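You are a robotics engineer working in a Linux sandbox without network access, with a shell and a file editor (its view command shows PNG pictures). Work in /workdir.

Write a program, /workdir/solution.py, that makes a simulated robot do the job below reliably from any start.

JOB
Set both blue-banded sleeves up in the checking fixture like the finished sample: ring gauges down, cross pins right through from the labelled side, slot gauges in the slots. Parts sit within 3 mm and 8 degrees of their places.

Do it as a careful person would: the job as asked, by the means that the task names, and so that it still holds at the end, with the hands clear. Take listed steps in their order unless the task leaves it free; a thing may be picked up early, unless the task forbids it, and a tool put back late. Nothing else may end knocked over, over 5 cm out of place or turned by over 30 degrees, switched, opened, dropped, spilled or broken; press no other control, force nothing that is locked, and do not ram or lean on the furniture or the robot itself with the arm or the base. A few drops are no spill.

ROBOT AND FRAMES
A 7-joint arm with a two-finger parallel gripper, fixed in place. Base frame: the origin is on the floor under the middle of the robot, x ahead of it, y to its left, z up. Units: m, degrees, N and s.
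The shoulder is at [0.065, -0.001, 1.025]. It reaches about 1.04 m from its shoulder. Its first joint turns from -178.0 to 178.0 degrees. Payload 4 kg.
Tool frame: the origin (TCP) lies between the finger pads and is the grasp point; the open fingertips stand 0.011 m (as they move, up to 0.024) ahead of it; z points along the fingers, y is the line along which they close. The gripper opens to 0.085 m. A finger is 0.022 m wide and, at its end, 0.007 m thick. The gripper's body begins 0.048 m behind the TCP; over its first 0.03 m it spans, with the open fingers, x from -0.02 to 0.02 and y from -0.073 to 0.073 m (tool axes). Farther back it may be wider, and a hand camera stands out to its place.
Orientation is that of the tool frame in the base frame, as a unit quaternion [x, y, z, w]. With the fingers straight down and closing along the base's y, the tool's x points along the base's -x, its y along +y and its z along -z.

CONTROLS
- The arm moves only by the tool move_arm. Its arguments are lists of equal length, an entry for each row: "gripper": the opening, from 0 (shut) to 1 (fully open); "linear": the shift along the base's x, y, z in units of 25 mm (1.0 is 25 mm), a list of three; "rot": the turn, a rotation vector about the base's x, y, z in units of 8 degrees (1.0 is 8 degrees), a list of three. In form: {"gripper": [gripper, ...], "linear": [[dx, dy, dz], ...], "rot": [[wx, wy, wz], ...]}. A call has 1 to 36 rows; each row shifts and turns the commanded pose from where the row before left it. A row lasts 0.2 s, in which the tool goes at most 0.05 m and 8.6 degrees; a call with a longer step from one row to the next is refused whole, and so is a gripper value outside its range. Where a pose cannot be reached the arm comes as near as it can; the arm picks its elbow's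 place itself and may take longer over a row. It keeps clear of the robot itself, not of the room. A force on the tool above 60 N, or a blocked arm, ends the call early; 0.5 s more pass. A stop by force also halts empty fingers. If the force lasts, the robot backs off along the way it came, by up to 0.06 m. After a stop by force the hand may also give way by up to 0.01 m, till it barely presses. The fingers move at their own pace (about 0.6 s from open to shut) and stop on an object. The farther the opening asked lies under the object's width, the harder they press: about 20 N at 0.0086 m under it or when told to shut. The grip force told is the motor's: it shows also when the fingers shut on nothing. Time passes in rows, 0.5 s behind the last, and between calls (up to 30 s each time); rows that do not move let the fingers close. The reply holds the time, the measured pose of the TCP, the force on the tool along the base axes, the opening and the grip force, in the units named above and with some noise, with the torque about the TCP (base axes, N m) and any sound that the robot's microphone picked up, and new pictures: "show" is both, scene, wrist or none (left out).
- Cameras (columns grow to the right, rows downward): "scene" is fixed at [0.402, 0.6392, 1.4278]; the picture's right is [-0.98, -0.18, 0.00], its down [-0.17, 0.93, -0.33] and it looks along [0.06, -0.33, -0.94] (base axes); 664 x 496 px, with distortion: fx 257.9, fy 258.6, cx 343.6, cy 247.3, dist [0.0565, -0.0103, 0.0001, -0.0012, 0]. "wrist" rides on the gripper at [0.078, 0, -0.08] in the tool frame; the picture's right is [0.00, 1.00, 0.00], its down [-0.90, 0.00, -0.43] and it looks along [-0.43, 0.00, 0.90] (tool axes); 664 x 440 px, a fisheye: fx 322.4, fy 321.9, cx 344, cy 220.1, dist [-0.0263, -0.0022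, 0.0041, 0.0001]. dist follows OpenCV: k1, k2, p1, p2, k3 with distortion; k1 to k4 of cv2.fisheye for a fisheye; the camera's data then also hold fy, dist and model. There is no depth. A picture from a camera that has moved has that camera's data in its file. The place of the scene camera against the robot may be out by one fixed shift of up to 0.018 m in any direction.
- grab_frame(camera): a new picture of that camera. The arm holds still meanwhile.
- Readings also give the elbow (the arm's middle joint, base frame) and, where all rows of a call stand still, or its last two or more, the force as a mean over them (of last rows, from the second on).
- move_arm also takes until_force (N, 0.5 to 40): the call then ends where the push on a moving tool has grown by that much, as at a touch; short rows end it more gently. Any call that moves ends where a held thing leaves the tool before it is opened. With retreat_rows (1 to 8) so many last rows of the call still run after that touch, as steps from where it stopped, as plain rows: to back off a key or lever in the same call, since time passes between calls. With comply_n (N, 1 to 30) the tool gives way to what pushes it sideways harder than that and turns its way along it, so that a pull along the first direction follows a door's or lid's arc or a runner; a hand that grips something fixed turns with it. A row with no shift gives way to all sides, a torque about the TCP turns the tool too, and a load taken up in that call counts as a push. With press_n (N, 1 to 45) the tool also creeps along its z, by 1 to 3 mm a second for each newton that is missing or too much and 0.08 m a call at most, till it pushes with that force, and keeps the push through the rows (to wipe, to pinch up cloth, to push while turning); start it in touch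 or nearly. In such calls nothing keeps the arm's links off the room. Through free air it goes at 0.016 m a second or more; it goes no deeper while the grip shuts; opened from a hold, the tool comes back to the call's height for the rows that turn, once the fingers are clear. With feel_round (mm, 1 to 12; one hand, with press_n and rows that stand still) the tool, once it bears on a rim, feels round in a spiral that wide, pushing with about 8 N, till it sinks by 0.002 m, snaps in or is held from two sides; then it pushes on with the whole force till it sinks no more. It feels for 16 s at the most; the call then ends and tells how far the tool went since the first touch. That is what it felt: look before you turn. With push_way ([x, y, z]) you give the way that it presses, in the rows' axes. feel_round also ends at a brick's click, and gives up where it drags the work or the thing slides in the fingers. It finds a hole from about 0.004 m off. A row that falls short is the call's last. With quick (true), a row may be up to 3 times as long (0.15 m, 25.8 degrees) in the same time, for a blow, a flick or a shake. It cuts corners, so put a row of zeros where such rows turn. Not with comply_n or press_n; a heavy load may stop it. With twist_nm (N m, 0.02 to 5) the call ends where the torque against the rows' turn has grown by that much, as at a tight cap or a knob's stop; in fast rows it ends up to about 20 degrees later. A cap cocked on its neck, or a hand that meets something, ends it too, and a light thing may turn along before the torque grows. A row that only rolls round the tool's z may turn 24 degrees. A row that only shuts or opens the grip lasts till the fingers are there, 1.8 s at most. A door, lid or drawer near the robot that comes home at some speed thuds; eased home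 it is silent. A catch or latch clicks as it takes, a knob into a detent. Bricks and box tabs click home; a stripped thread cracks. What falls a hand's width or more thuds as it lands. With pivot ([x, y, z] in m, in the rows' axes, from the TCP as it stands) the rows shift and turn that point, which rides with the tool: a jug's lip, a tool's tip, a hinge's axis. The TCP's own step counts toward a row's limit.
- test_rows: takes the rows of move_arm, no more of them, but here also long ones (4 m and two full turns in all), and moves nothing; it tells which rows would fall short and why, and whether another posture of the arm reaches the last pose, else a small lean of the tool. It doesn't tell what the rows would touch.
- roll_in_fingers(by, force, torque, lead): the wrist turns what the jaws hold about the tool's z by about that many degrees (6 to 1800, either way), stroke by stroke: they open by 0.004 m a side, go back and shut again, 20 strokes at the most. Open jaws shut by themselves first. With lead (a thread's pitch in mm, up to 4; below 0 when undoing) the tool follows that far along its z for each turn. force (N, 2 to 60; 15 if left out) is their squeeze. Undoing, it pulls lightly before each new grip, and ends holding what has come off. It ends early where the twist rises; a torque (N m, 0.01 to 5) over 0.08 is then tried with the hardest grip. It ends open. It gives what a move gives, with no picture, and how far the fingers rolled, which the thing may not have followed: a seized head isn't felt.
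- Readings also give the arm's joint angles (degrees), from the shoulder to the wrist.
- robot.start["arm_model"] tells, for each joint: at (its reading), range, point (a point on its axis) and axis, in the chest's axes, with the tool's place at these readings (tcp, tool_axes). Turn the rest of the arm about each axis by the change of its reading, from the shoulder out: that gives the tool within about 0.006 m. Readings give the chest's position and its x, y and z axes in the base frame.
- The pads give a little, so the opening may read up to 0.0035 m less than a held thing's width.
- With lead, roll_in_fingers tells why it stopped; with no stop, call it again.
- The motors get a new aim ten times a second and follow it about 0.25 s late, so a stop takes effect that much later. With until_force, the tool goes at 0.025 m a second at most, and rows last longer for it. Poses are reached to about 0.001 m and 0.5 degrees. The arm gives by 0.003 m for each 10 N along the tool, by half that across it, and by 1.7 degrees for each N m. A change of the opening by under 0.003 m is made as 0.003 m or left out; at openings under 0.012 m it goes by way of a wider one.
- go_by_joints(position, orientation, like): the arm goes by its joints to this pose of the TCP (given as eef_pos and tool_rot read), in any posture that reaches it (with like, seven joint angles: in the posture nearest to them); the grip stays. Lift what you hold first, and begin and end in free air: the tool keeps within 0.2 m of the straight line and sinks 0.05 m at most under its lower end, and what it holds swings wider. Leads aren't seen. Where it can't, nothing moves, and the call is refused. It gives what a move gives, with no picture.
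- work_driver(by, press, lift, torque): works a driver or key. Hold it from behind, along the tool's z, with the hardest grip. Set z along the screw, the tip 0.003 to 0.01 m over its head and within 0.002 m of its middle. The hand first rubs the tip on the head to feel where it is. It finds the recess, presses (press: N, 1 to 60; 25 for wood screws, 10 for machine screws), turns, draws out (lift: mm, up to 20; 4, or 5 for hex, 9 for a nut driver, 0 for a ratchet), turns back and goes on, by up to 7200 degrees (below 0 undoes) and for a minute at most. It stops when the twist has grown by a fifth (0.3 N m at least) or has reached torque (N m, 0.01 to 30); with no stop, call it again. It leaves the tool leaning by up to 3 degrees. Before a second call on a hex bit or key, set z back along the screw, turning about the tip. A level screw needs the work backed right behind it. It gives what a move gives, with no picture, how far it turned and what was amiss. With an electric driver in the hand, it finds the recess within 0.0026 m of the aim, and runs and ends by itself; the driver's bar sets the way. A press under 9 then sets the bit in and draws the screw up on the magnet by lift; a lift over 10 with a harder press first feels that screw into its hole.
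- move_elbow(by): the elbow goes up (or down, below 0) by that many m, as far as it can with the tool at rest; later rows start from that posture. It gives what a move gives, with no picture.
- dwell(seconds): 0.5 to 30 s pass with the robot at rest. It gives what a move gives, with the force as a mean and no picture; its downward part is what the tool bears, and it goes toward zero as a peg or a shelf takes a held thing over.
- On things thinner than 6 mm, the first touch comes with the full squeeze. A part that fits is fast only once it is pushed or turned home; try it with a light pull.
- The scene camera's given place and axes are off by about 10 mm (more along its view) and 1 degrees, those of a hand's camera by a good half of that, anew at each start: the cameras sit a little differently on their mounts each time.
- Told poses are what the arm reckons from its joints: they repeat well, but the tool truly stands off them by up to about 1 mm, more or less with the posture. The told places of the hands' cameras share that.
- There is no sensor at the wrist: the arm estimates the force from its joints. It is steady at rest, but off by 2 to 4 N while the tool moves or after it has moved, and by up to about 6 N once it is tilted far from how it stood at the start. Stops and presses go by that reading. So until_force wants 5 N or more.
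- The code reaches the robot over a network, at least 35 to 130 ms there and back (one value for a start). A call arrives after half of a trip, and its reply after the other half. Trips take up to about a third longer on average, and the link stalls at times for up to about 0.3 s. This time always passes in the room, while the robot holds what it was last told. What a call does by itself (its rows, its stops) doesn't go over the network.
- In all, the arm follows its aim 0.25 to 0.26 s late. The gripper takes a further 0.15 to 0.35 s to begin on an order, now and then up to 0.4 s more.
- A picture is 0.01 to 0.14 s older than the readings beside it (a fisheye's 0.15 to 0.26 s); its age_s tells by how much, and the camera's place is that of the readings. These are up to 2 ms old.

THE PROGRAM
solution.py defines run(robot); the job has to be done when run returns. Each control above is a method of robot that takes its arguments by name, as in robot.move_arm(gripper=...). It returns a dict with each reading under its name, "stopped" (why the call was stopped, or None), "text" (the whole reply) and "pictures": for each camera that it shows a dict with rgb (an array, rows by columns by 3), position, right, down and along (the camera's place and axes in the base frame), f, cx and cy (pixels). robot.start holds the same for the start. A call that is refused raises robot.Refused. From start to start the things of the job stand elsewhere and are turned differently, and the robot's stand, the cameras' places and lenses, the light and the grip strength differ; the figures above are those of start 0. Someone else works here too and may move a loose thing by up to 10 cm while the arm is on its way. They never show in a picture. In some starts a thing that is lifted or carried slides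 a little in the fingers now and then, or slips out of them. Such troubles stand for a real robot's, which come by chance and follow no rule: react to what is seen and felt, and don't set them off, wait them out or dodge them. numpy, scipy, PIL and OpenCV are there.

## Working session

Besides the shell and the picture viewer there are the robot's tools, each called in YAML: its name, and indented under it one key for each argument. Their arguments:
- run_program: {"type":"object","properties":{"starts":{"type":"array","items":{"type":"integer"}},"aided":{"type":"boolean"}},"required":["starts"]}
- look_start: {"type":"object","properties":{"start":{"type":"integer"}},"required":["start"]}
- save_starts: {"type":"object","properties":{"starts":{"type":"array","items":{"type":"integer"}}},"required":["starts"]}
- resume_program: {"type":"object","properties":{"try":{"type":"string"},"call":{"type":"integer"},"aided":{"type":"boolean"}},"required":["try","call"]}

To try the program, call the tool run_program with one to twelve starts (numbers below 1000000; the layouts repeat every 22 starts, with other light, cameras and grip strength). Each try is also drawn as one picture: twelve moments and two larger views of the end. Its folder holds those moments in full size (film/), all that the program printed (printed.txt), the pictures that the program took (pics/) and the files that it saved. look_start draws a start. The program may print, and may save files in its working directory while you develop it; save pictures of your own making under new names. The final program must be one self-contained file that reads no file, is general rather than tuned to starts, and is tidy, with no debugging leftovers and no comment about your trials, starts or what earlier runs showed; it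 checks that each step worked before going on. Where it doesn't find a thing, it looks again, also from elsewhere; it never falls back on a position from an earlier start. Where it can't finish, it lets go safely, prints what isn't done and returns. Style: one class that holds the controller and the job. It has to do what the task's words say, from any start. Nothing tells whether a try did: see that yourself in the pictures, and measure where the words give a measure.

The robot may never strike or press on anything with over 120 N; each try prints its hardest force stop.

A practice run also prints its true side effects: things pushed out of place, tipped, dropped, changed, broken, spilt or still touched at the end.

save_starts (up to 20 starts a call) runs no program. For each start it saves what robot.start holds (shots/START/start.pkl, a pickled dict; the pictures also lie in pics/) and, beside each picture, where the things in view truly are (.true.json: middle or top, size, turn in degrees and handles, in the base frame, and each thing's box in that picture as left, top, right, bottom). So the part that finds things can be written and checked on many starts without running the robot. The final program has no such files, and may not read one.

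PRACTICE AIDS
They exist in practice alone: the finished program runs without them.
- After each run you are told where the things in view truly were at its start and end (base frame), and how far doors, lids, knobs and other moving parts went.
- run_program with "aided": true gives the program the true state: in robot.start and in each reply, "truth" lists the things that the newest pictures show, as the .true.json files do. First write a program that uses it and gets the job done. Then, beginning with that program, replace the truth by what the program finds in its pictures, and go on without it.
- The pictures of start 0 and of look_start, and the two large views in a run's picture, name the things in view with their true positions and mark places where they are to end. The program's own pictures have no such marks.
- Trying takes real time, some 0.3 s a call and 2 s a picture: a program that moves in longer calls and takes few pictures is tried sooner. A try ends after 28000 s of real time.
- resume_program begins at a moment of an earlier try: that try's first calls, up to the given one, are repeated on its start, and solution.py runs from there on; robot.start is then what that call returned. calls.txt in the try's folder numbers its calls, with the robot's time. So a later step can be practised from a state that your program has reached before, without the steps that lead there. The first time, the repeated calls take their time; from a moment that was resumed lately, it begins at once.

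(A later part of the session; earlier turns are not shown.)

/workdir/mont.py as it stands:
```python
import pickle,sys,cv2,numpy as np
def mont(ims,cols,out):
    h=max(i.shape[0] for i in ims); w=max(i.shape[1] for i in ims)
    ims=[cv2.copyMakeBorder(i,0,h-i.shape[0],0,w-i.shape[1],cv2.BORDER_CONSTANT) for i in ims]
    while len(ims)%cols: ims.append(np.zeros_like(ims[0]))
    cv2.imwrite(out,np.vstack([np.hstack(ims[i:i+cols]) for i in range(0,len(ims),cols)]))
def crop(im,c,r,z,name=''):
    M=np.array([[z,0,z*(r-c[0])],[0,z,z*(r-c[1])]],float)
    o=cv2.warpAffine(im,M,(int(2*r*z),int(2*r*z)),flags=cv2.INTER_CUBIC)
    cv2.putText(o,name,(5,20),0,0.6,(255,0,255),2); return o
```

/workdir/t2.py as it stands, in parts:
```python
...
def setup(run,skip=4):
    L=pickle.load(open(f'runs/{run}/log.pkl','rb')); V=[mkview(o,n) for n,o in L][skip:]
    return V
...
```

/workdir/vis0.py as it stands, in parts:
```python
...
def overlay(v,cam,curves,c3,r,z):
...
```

View /workdir/start0/pics/000_scene.png

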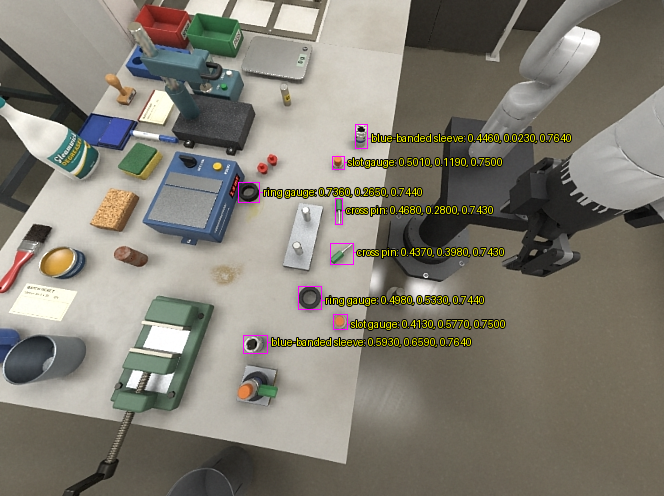

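```bash
cd /workdir && cat > t8.py <<'E'
import pickle,sys,cv2,numpy as np
from mont import *
L=pickle.load(open('runs/004_start1/log.pkl','rb'))
print([n for n,o in L])
L5=pickle.load(open('runs/005_start0/log.pkl','rb'))
print([n for n,o in L5]); print(L5[-1][1])
ims=[o['pictures']['wrist']['rgb'][:,:,::-1] for n,o in L5[:-1]]
mont(ims[1:7],2,'v/a.png')
o=L5[0][1]
print({k:(v if k not in('pictures','truth') else '..') for k,v in o.items()})
print({k:(v if k not in('rgb',) else '..') for k,v in o['pictures']['wrist'].items()})
E
python3 t8.py
```

```text
['still', 'still', 'still', 'still', 'both', 'fix_45_25_0.3', 'fix_45_0_0.3', 'fix_45_0_0.2', 'fix_45_25_0.2', 'fix_45_50_0.22', 'fix_90_0_0.22', 'fix_135_0_0.22', 'fix_135_25_0.22', 'fix_180_0_0.22', 'fix_180_-20_0.2', 'fix_135_-20_0.2', 'fix_-45_0_0.22', 'fix_-45_25_0.22', 'fix_-45_-20_0.22', 'fix_-100_0_0.22', 'fix_-125_-25_0.2', 'samp_45_25_0.2', 'samp_45_0_0.18', 'samp_135_-20_0.18', 'samp_135_0_0.18', 'samp_-45_-20_0.18', 'samp_-45_-45_0.17', 'samp_-100_-20_0.18', 'sl_45_25_0.17', 'sl_45_0_0.17', 'sl_45_-20_0.17', 'sl_-25_-25_0.16', 'sl_-25_0_0.15', 'sl_66_-25_0.16', 'sl_156_-25_0.16', 'sg_45_25_0.17', 'sg_45_0_0.16', 'sg_34_-25_0.16', 'sg_-10_-25_0.16', 'sg_-56_-25_0.16', 'sg_-56_-45_0.17', 'sg_-100_-45_0.17', 'closed', 'g25', 'g50', 'open']
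['sweep-5', 'sweep20', 'sweep45', 'sweep70', 'sweep95', 'fix_0.0_55_0.26', 'fix_0.0_5_0.2', 'fix_70.0_0_0.22', 'fix_0.0_25_0.22', 'fix_-70.0_0_0.22', 'truth']
[{'name': 'ring gauge', 'centre': [0.498, 0.533, 0.744], 'size': [0.056, 0.056, 0.018], 'yaw': -131.0, 'tilt': 0, 'foot_top_z': [0.735, 0.753]}, {'name': 'blue-banded sleeve', 'centre': [0.593, 0.659, 0.764], 'size': [0.034, 0.034, 0.058], 'yaw': 119.0, 'tilt': 0, 'foot_top_z': [0.735, 0.793]}, {'name': 'cross pin', 'centre': [0.437, 0.398, 0.743], 'size': [0.02, 0.078, 0.017], 'yaw': 143.0, 'tilt': 0, 'foot_top_z': [0.735, 0.752]}, {'name': 'slot gauge', 'centre': [0.413, 0.577, 0.75], 'size': [0.034, 0.034, 0.031], 'yaw': 73.0, 'tilt': 0, 'foot_top_z': [0.735, 0.766]}, {'name': 'ring gauge', 'centre': [0.736, 0.265, 0.744], 'size': [0.056, 0.056, 0.018], 'yaw': -157.0, 'tilt': 0, 'foot_top_z': [0.735, 0.753]}, {'name': 'blue-banded sleeve', 'centre': [0.446, 0.023, 0.764], 'size': [0.034, 0.034, 0.058], 'yaw': 140.0, 'tilt': 0, 'foot_top_z': [0.735, 0.793]}, {'name': 'cross pin', 'centre': [0.468, 0.28, 0.743], 'size': [0.02, 0.078, 0.017], 'yaw': 12.0, 'tilt': 0, 'foot_top_z': [0.735, 0.752]}, {'name': 'slot gauge', 'centre': [0.501, 0.119, 0.75], 'size': [0.034, 0.034, 0.031], 'yaw': -57.0, 'tilt': 0, 'foot_top_z': [0.735, 0.766]}, {'name': 'setting master', 'centre': [0.71, -0.09, 0.765], 'size': [0.025, 0.025, 0.06], 'yaw': -180.0, 'tilt': 0, 'foot_top_z': [0.735, 0.795]}, {'name': 'bore plug', 'centre': [0.695, 0.15, 0.753], 'size': [0.03, 0.03, 0.036], 'yaw': -180.0, 'tilt': 0, 'foot_top_z': [0.735, 0.771]}, {'name': 'bore plug', 'centre': [0.715, 0.185, 0.753], 'size': [0.03, 0.03, 0.036], 'yaw': -180.0, 'tilt': 0, 'foot_top_z': [0.735, 0.771]}, {'name': 'comparator head', 'centre': [0.913, 0.05, 0.922], 'handles':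 [[0.812, 0.05, 0.925]], 'moves': 'slides', 'axis': [0.0, 0.0, -1.0], 'now': 0.0003, 'shut_open': [0.0, 0.042]}, {'name': 'parts scale tare button', 'centre': [0.699, -0.325, 0.754], 'handles': [[0.699, -0.325, 0.756]], 'moves': 'slides', 'axis': [0.0, 0.0, -1.0], 'now': -0.0, 'shut_open': [0.0, 0.002]}, {'name': 'checking fixture', 'centre': [0.55, 0.37, 0.768], 'size': [0.19, 0.07, 0.066], 'yaw': -90.0, 'tilt': 0, 'foot_top_z': [0.735, 0.801]}, {'name': 'pulse button', 'centre': [0.805, 0.242, 0.81], 'handles': [[0.805, 0.242, 0.816]], 'moves': 'slides', 'axis': [0.0, 0.0, -1.0], 'now': -0.0, 'shut_open': [0.0, 0.004]}, {'name': 'glued sample', 'centre': [0.561, 0.74, 0.784], 'size': [0.07, 0.088, 0.098], 'yaw': -90.0, 'tilt': 0, 'foot_top_z': [0.735, 0.833]}, {'name': 'demagnetiser power switch', 'centre': [0.88, 0.242, 0.816], 'handles': [[0.88, 0.242, 0.823]], 'moves': 'turns', 'axis': [0.0, 0.0, -1.0], 'pivot': [0.88, 0.242, 0.805], 'now': 0.0, 'shut_open': [0.0, 60.0]}, {'name': 'vice jaw', 'centre': [0.79, 0.722, 0.784], 'moves': 'slides', 'axis': [0.0, -1.0, 0.0], 'now': 0.0, 'shut_open': [0.0, 0.036]}, {'name': 'rusty blank', 'centre': [0.95, 0.51, 0.765], 'size': [0.035, 0.035, 0.06], 'yaw': -180.0, 'tilt': 0, 'foot_top_z': [0.735, 0.795]}]
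{'stopped': None, 'text': "time_s: 7.0\neef_pos: [0.4886, -0.0371, 1.0198]\ntool_rot: [0.984, -0.041, 0.173, 0.009]\nforce: [2.0, 1.0, -1.9]\nmean force: [1.97, 1.03, -1.91]\nft_torque: [-0.3, 0.4, -0.1]\ngripper_width: 0.0851\ngrip_force: 0.0\njoint angles: [-3.3, 5.3, 2.0, 109.8, -0.2, 44.9, 0.5]\nelbow: [0.0992, -0.0079, 1.4439]\njoints allow a turn about the tool's z of: [180.0, -180.0]\nchest position: [0.0, 0.0001, 1.025]\nchest axes: [[1.0, 0.0, 0.0], [0.0, 1.0, 0.0], [0.0, 0.0, 1.0]]", 'time_s': 7.0, 'eef_pos': [0.4886, -0.0371, 1.0198], 'tool_rot': [0.984, -0.041, 0.173, 0.009], 'force': [2.0, 1.0, -1.9], 'mean force': [1.97, 1.03, -1.91], 'ft_torque': [-0.3, 0.4, -0.1], 'gripper_width': 0.0851, 'grip_force': 0.0, 'joint angles': [-3.3, 5.3, 2.0, 109.8, -0.2, 44.9, 0.5], 'elbow': [0.0992, -0.0079, 1.4439], "joints allow a turn about the tool's z of": [180.0, -180.0], 'chest position': [0.0, 0.0001, 1.025], 'chest axes': [[1.0, 0.0, 0.0], [0.0, 1.0, 0.0], [0.0, 0.0, 1.0]], 'truth': '..', 'pictures': '..'}
{'position': array([ 0.5327, -0.0408,  1.1204]), 'right': array([-0.0834, -0.9966,  0.0023]), 'down': array([-0.992 ,  0.0832,  0.0948]), 'along': array([-0.0946,  0.0056, -0.9955]), 'f': 322.4, 'cx': 344.0, 'cy': 220.1, 'fy': 321.9, 'dist': array([-0.0263, -0.0022,  0.0041,  0.0001]), 'model': 'fisheye', 'age_s': 0.192, 'rgb': '..'}
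```

View /workdir/v/a.png

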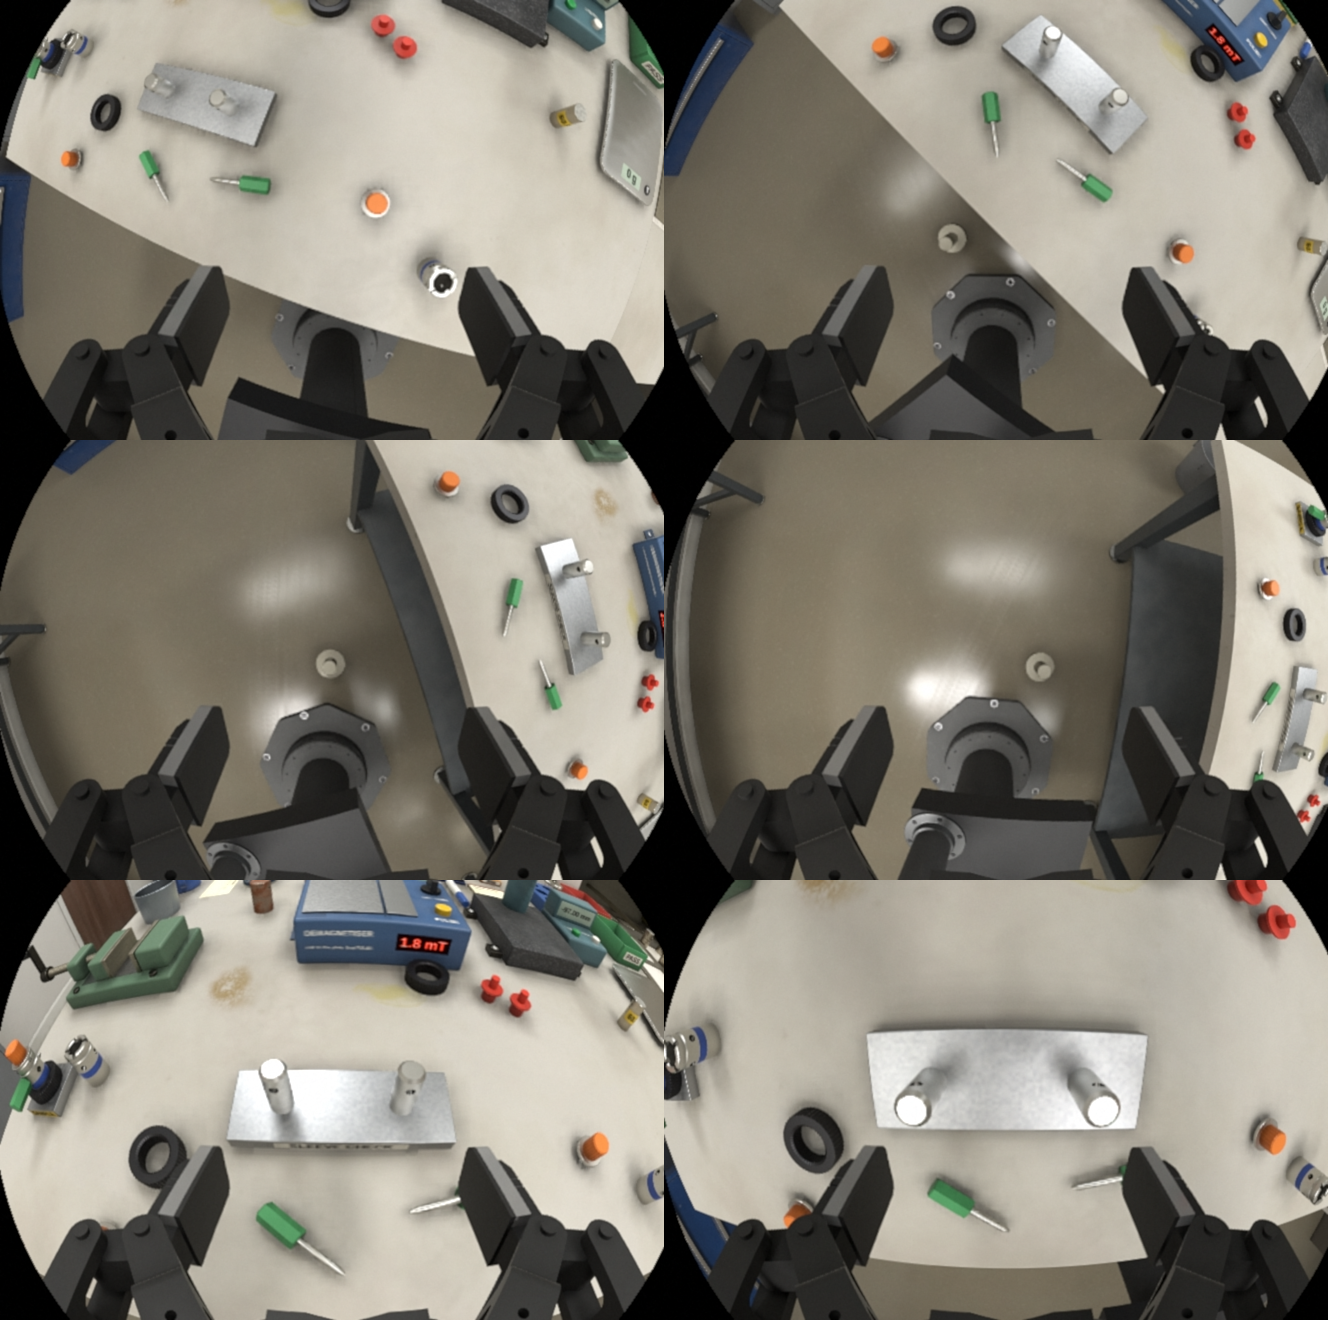

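```bash
cd /workdir && cat > t9.py <<'E'
from t2 import *
V=setup('004_start1')
W,P,st,DIM=pickle.load(open('cal2.pkl','rb'))
import json,glob
tr=json.load(open(glob.glob('shots/1/pics/*scene.true.json')[0]))
tr=tr if isinstance(tr,list) else tr.get('things',tr)
pos={}
for t in tr: pos.setdefault(t['name'],[]).append(t['centre'])
print(pos)
ims=[]
for v in V:
    n=v.name
    if n.startswith('samp'): c=pos['glued sample'][0]; r=95
    elif n in('sl_45_25_0.17','sl_-25_-25_0.16'): c=[.37,.485,.765]; r=70
    elif n in('sg_45_25_0.17','sg_-56_-45_0.17','sg_-100_-45_0.17'): c=[.464,.403,.75]; r=50
    else: continue
    ims.append(overlay(v,v.tool@st.M,[],np.array(c),r,170/r))
mont(ims,4,'v/a.png')
E
python3 t9.py
```

```text
{'ring gauge': [[0.615, 0.433, 0.744], [0.683, 0.22, 0.744]], 'blue-banded sleeve': [[0.37, 0.485, 0.764], [0.762, 0.051, 0.764]], 'cross pin': [[0.495, 0.28, 0.743], [0.562, 0.147, 0.743]], 'slot gauge': [[0.464, 0.403, 0.75], [0.656, 0.121, 0.75]], 'checking fixture': [[0.587, 0.332, 0.768]]}Traceback (most recent call last):
  File "/workdir/t9.py", line 13, in <module>
    if n.startswith('samp'): c=pos['glued sample'][0]; r=95
                               ~~~^^^^^^^^^^^^^^^^
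KeyError: 'glued sample'
```

View /workdir/v/a.png

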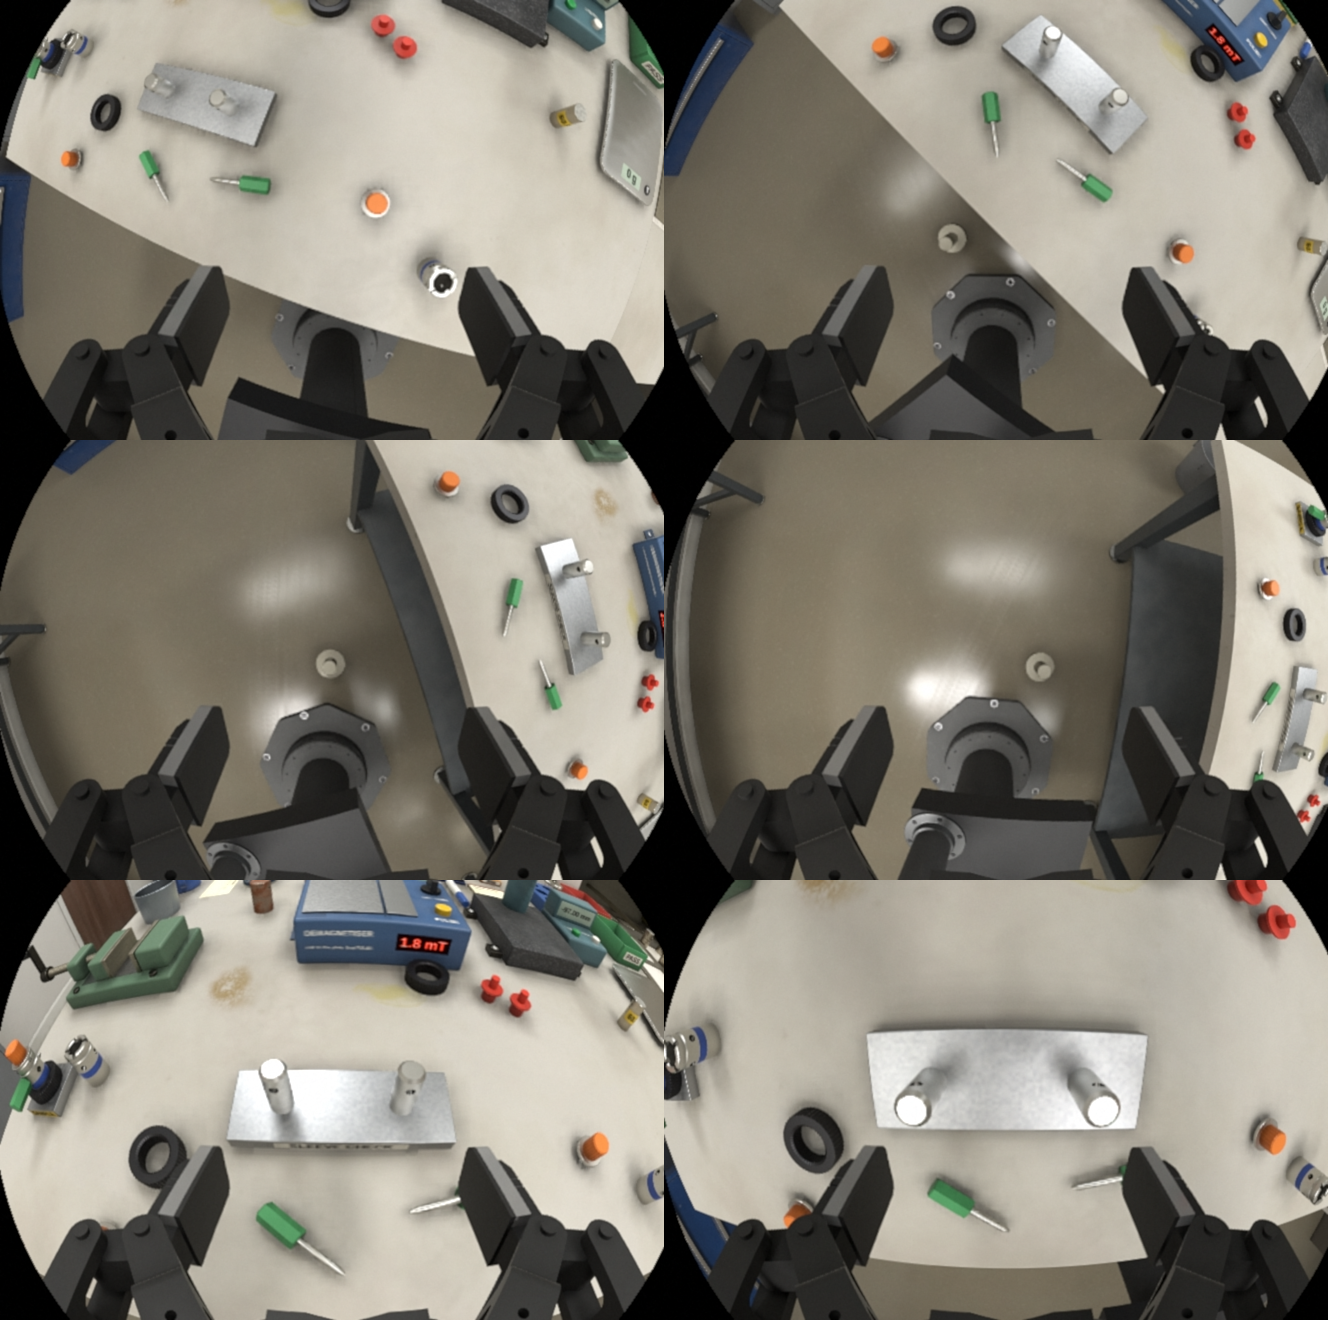

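```bash
cd /workdir && sed -i "s/c=pos\['glued sample'\]\[0\]/c=np.array([.587,.332,.78])+rz(-45)@[-.37,.005,0]/" t9.py && python3 t9.py
```

```text
{'ring gauge': [[0.615, 0.433, 0.744], [0.683, 0.22, 0.744]], 'blue-banded sleeve': [[0.37, 0.485, 0.764], [0.762, 0.051, 0.764]], 'cross pin': [[0.495, 0.28, 0.743], [0.562, 0.147, 0.743]], 'slot gauge': [[0.464, 0.403, 0.75], [0.656, 0.121, 0.75]], 'checking fixture': [[0.587, 0.332, 0.768]]}
```

View /workdir/v/a.png

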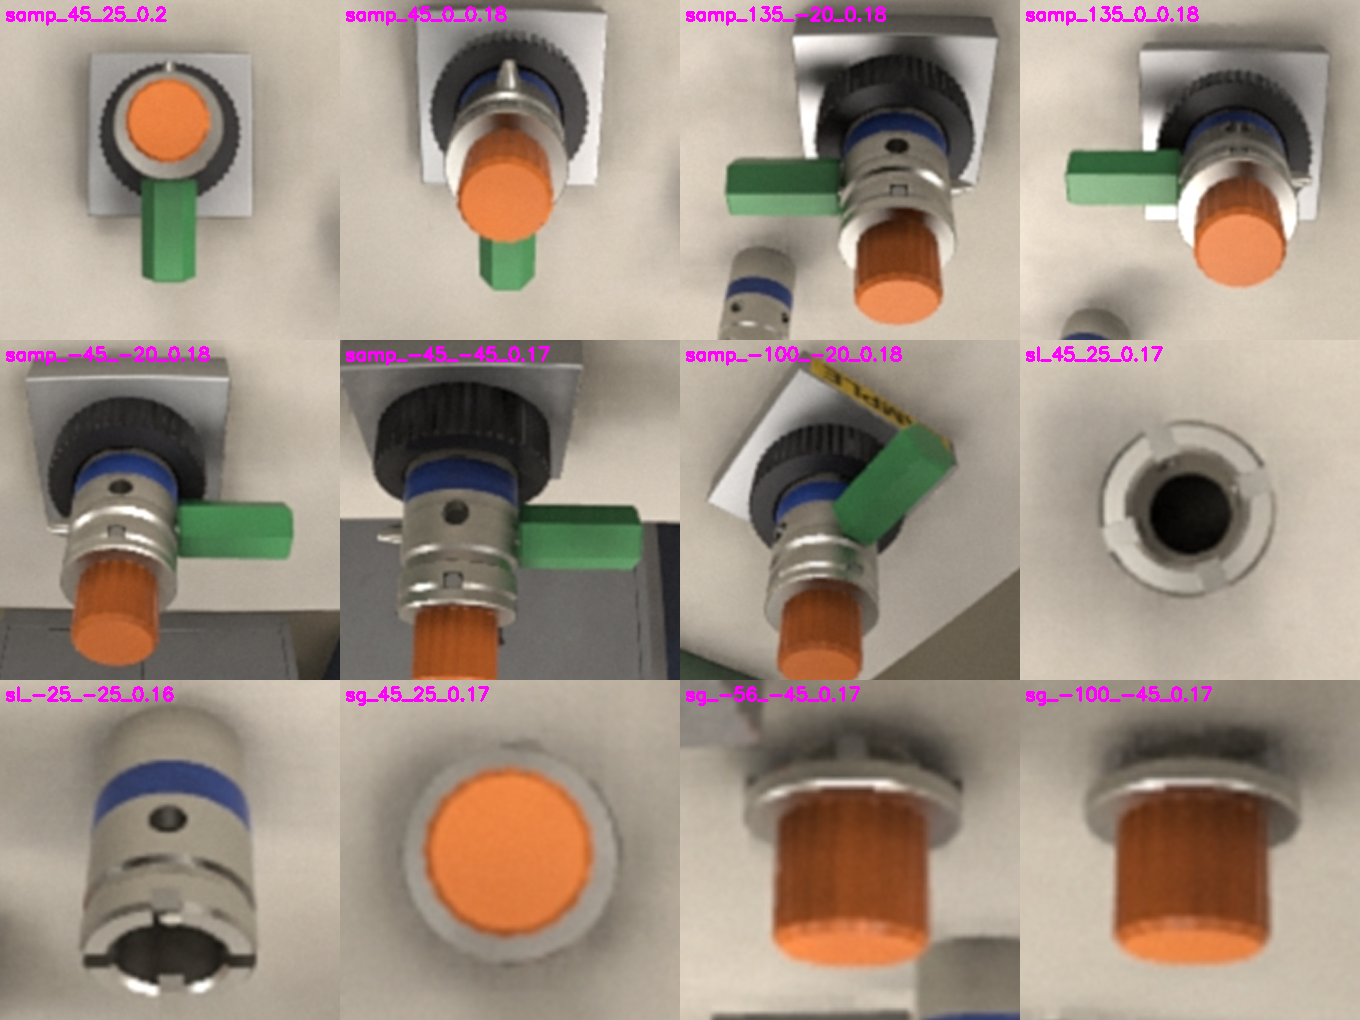

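```bash
cd /workdir && cat > rec.py <<'E'


# ---- development trailer
import pickle as _pk, traceback as _tb, builtins as _bi
class _Rec:
    def __init__(s,r): s._r=r; s.start=r.start; s.Refused=r.Refused; s.log=[('start',{},r.start)]
    def __getattr__(s,n):
        f=getattr(s._r,n)
        def g(**kw):
            o=f(**kw); s.log.append((n,kw,o)); return o
        return g
_run=run
def run(robot):
    global dbg
    r=_Rec(robot); f=open('dbg.txt','w')
    def dbg(*a): _bi.print('[%d %.0fs]'%(len(r.log)-1,r.log[-1][2].get('time_s',0)),*a,file=f,flush=True)
    try: _run(r)
    except Exception: _tb.print_exc(); _tb.print_exc(file=f)
    finally: _pk.dump(r.log,open('log.pkl','wb'))
E
cat > proto.py <<'E'
import numpy as np, cv2
from types import SimpleNamespace as NS
from scipy.spatial.transform import Rotation
np.set_printoptions(suppress=True,precision=2,linewidth=200)
MM=1e-3
def dbg(*a): pass
def unit(v): return v/np.linalg.norm(v,axis=-1,keepdims=True)
def turn(v): return Rotation.from_rotvec(v).as_matrix()
def rz(a): return turn([0,0,np.radians(a)])
def ry(a): return turn([0,np.radians(a),0])
def pose(R=np.eye(3),p=(0,0,0)):
    T=np.eye(4); T[:3,:3]=R; T[:3,3]=p; return T
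def inv(T): return pose(T[:3,:3].T,-T[:3,:3].T@T[:3,3])
def wrap(a,n=360): return (a+n/2)%n-n/2
def rotvec(R): return Rotation.from_matrix(R).as_rotvec()
DOWN=np.diag([1.,-1,-1])
def hand(h,t=0): return rz(h)@DOWN@ry(t)
def shift(T,d): return pose(T[:3,:3],T[:3,3]+d)
UP=np.array([0,0,1.])
def tip(w): return (11+13*(1-(w/0.085)**2))*MM
class Job:
    def __init__(s,robot):
        s.robot=robot; s.truth=[]; s.note(robot.start); s.aim=s.tool.copy(); s.g=1.0
        s.sh=np.array([0.065,0,1.025])
    def note(s,o):
        s.o=o; s.tool=pose(Rotation.from_quat(o['tool_rot']).as_matrix(),o['eef_pos'])
        if o.get('pictures'):
            for t in o.get('truth',[]):
                m=[u for u in s.truth if u['name']==t['name']]
                d=[np.linalg.norm(np.subtract(u['centre'],t['centre'])) for u in m]
                if d and min(d)<0.02: m[np.argmin(d)].update(t)
                else: s.truth.append(dict(t))
    def az(s,T): return np.degrees(np.arctan2(*(T[:2,3]-s.sh[:2])[::-1]))
    def follow(s,poses,**kw):
        for i in range(0,len(poses),36):
            P=[s.aim]+poses[i:i+36]
            lin=[list((b[:3,3]-a[:3,3])/0.025) for a,b in zip(P,P[1:])]
            rot=[list(np.degrees(rotvec(b[:3,:3]@a[:3,:3].T))/8) for a,b in zip(P,P[1:])]
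            k=dict(kw)
            if i+36<len(poses): k.pop('show',None)
            s.note(s.robot.move_arm(gripper=[s.g]*len(lin),linear=lin,rot=rot,**k)); s.aim=P[-1]
            if s.o['stopped'] or 'out of reach' in s.o['text']:
                dbg('STOP',s.o['stopped'],'reach' if 'out of reach' in s.o['text'] else ''); s.aim=s.tool.copy(); return False
        return True
    def line(s,a,b,step=0.03,deg=6):
        d=b[:3,3]-a[:3,3]; w=rotvec(b[:3,:3]@a[:3,:3].T)
        n=int(max(1,np.ceil(np.linalg.norm(d)/step),np.ceil(np.degrees(np.linalg.norm(w))/deg)))
        return [pose(turn(w*k/n)@a[:3,:3],a[:3,3]+d*k/n) for k in range(1,n+1)]
    def split(s,T):
        z=T[:3,2]; c=np.cross(-UP,z); n=np.linalg.norm(c); lean=c/(n+1e-12)*np.arctan2(n,-z[2])
        x=turn(-lean)@T[:3,0]; a=s.az(T)
        return np.r_[a,np.linalg.norm(T[:2,3]-s.sh[:2]),T[2,3],wrap(np.degrees(np.arctan2(x[1],x[0]))-a),rz(-a)@lean]
    def join(s,c): return pose(rz(c[0])@turn(c[4:])@hand(c[3]),np.r_[s.sh[:2],c[2]]+rz(c[0])@[c[1],0,0])
    def arc(s,a,b):
        A,B=s.split(a),s.split(b); j=s.o['joint angles']; A[3]=wrap(A[3]-j[6])+j[6]
        n=int(np.ceil(max(1,(np.linalg.norm(b[:3,3]-a[:3,3])*1.2)/0.04,(abs(B[0]+B[3]-A[0]-A[3])+np.degrees(np.linalg.norm(B[4:]-A[4:])))/7.5)))
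        return [s.join(A+(B-A)*k/n) for k in range(1,n+1)]
    def travel(s,T,z=0.9,look=False):
        a=shift(s.aim,UP*max(0,z-s.aim[2,3])); b=shift(T,UP*max(0,z-T[2,3]))
        P=s.line(s.aim,a)+s.arc(a,b)+s.line(b,T)
        return s.follow(P+[T]*2*look,**(dict(show='wrist') if look else {}))
    def go(s,T,step=0.02,look=False,**kw):
        if look: kw['show']='wrist'
        return s.follow(s.line(s.aim,T,step,kw.pop('deg',6))+[T]*2*look,**kw)
    def grip(s,w,look=False,n=4):
        s.g=min(1,w/0.085); s.follow([s.aim]*n,**(dict(show='wrist') if look else {}))
    def rep(s,name,T=None,kind=None):
        o=s.o; e='' if T is None else ('err',(s.tool[:3,3]-T[:3,3])/MM,np.degrees(rotvec(s.tool[:3,:3]@T[:3,:3].T)))
        t=[(u['centre'],u['yaw'],u['tilt']) for u in o.get('truth',[]) if u['name']==kind and np.linalg.norm(u['centre']-s.tool[:3,3])<0.12]
        dbg(name,*e,'F',o['force'],'w',o['gripper_width'],o['grip_force'],'q',np.round(o['joint angles']).astype(int),t,*[l for l in o['text'].split('\n') if 'sound' in l or 'heard' in l])
    def settle(s,T):
        for i in range(3):
            e=T[:3,3]-s.tool[:3,3]; w=rotvec(T[:3,:3]@s.tool[:3,:3].T)
            s.rep(' settle',T)
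            if np.linalg.norm(e[:2])<0.4*MM: break
            s.follow([pose(turn(0.7*w)@s.aim[:3,:3],s.aim[:3,3]+0.7*e)]*2)
    def find(s,kind,F):
        c=[u for u in s.truth if u['name']==kind and not u.get('used') and abs(u['foot_top_z'][0]-0.735)<0.002]
        u=min(c,key=lambda u:np.linalg.norm(u['centre']-F[:3,3])); u['used']=1; return u
    def pick(s,u,T,width,z,heading=None):
        """T: part frame; z: tip height over the bench"""
        r=np.linalg.norm(T[:2,3]-s.sh[:2]); t=np.degrees(np.arcsin(max(0,r-0.70)/0.3095))
        R=hand(s.az(T) if heading is None else heading,t)
        G=pose(R,np.r_[T[:2,3],0.735+z+0.011*np.sin(np.radians(t))]-R[:,2]*tip(width))
        if t: G[:2,3]+=R[:2,2]*0.008
        s.g=min(1,(width+0.022)/0.085)
        s.travel(shift(G,-R[:,2]*0.07),look=True); s.rep('hover',None,u['name'])
        s.go(shift(G,-R[:,2]*0.01)); s.go(G,0.003,until_force=8); s.rep('down',G)
        s.grip(0,True,5); s.rep('shut',G,u['name'])
        H=inv(s.tool)@T
        s.go(shift(s.aim,UP*0.06),look=True); s.rep('lifted',None,u['name'])
        return H
    def release(s,width,kind):
        s.grip(width+0.016,True); s.rep('open',None,kind)
        s.go(shift(s.aim,-s.aim[:3,2]*0.07),look=True); s.rep('away',None,kind)
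    def run(s):
        for a in (0,30,60,90):
            s.travel(pose(hand(a,20),np.r_[s.sh[:2],1.02]+rz(a)@[0.55,0,0]),look=True)
        f=[u for u in s.truth if u['name']=='checking fixture'][0]
        F=pose(rz(f['yaw']),f['centre'][:2]+[0.735]); posts=[F@pose(p=[x,0,0.016]) for x in (-0.05,0.05)]
        at=lambda u,z=0.735:pose(rz(u['yaw']),u['centre'][:2]+[z])
        def best(P,H):
            C=[P@pose(rz(a))@inv(H) for a in (0,90,180,270)]
            return min(C,key=lambda T:abs(s.split(T)[3]))
        for kind,w,z,h in (('blue-banded sleeve',0.034,0.026,0.05),('ring gauge',0.056,0.002,0.058)):
            for P in posts:
                u=s.find(kind,P); H=s.pick(u,at(u),w,z); G=best(P,H)
                s.travel(shift(G,UP*(h+0.02)),0.92,look=True); s.rep('above',shift(G,UP*(h+0.02)),kind)
                s.go(shift(G,UP*(h+0.004)),0.008); s.settle(shift(G,UP*(h+0.004)))
                s.go(shift(s.aim,-UP*0.016),0.002,until_force=10,look=True); s.rep('entered',G,kind)
                s.go(shift(s.aim,-UP*(s.tool[2,3]-G[2,3]+0.004)),0.004,until_force=10); s.rep('seated',G)
                s.release(w,kind)
        for P in posts:
            u=s.find('cross pin',P); T=pose(rz(u['yaw']+90),u['centre'])@pose(p=[-0.022,0,0]); T[2,3]=0.735+0.00866
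            H=s.pick(u,T,0.02,0.0015,u['yaw']+90); G=P@pose(rz(90),[0,-0.0345,0.037])@inv(H); y=F[:3,1]
            s.travel(shift(G,-y*0.06),0.9,look=True); s.rep('before',shift(G,-y*0.06),'cross pin')
            s.go(shift(G,-y*0.048),0.008); s.settle(shift(G,-y*0.048))
            s.go(shift(s.aim,y*0.02),0.002,until_force=10,look=True); s.rep('entered',G,'cross pin')
            s.go(shift(s.aim,y*((G[:3,3]-s.tool[:3,3])@y+0.003)),0.003,until_force=10); s.rep('seated',G)
            s.release(0.02,'cross pin')
        for P in posts:
            u=s.find('slot gauge',P); H=s.pick(u,at(u),0.024,0.0125); S=P@pose(rz(20),[0,0,0.051]); G=best(S,H)
            s.travel(shift(G,UP*0.025),0.92,look=True); s.rep('above',shift(G,UP*0.025),'slot gauge')
            s.go(shift(G,UP*0.011),0.008); s.settle(shift(G,UP*0.011))
            s.go(shift(s.aim,-UP*0.016),0.001,until_force=7,look=True); s.rep('touched',G,'slot gauge')
            for k in range(8):
                c=(s.tool@H)[:3,3]; T=pose(p=c)@pose(rz(-5))@pose(p=-c)@s.aim
                s.go(T,deg=1,press_n=7,push_way=[0,0,-1]); s.rep(' turn',G); dbg(s.o['ft_torque'])
                if s.tool[2,3]<G[2,3]+0.0015: break
            s.release(0.024,'slot gauge')
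        s.go(shift(s.aim,UP*0.1),look=True)
def run(robot): Job(robot).run()
E
cat proto.py rec.py > solution.py
```

```text
(no output)
```

run_program:
  starts: [0]
  aided: true

```text
start 0: the program ran to its end; ended at 247 s after 114 calls; force stops 0; side effects: none; picture: runs/007_start0/film.png
truly, at the start (base frame, m): ring gauge middle [0.498, 0.533, 0.744], turned -131.0 degrees; blue-banded sleeve middle [0.593, 0.659, 0.764], turned 119.0 degrees; cross pin middle [0.437, 0.398, 0.743], turned 143.0 degrees; slot gauge middle [0.413, 0.577, 0.75], turned 73.0 degrees; ring gauge middle [0.736, 0.265, 0.744], turned -157.0 degrees; blue-banded sleeve middle [0.446, 0.023, 0.764], turned 140.0 degrees; cross pin middle [0.468, 0.28, 0.743], turned 12.0 degrees; slot gauge middle [0.501, 0.119, 0.75], turned -57.0 degrees
truly, at the end (base frame, m): ring gauge middle [0.551, 0.42, 0.76], turned -180.0 degrees; blue-banded sleeve middle [0.551, 0.42, 0.78], turned 91.0 degrees; cross pin middle [0.536, 0.419, 0.788], turned -89.0 degrees; slot gauge middle [0.55, 0.42, 0.817], turned 0.0 degrees; ring gauge middle [0.497, 0.267, 0.753], turned 107.0 degrees; blue-banded sleeve middle [0.55, 0.32, 0.78], turned -179.0 degrees; cross pin middle [0.444, 0.272, 0.743], turned 40.0 degrees; slot gauge middle [0.55, 0.32, 0.817], turned -90.0 degrees; checking fixture middle [0.55, 0.37, 0.768], turned -90.0 degrees; pulse button middle [0.805, 0.242, 0.81], slid to -0.0 (shut 0.0, open 0.004); bore plug middle [0.715, 0.185, 0.753], turned -180.0 degrees; bore plug middle [0.695, 0.15, 0.753], turned -180.0 degrees; demagnetiser power switch middle [0.88, 0.242, 0.816], turned to 0.0 degrees (shut 0.0, open 60.0)
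truly, parts that move: comparator head slides from 0 (shut) to 42 (open) mm: 0.3 at the start, 0.3 to 0.3 on the way, 0.3 at the end; comparator power button slides from 0 (shut) to 4 (open) mm: -0 at the start, -0 to -0 on the way, -0 at the end; pulse button slides from 0 (shut) to 4 (open) mm: -0 at the start, -0 to -0 on the way, -0 at the end; comparator zero button slides from 0 (shut) to 4 (open) mm: -0 at the start, -0 to -0 on the way, -0 at the end; demagnetiser power switch turns from 0 (shut) to 60 (open) degrees: 0 at the start, 0 to 0 on the way, 0 at the end; vice jaw slides from 0 (shut) to 36 (open) mm: 0 at the start, 0 to 0 on the way, 0 at the end; vice crank turns from 0 (shut) to 3240 (open) degrees: 0 at the start, 0 to 0 on the way, 0 at the end
```

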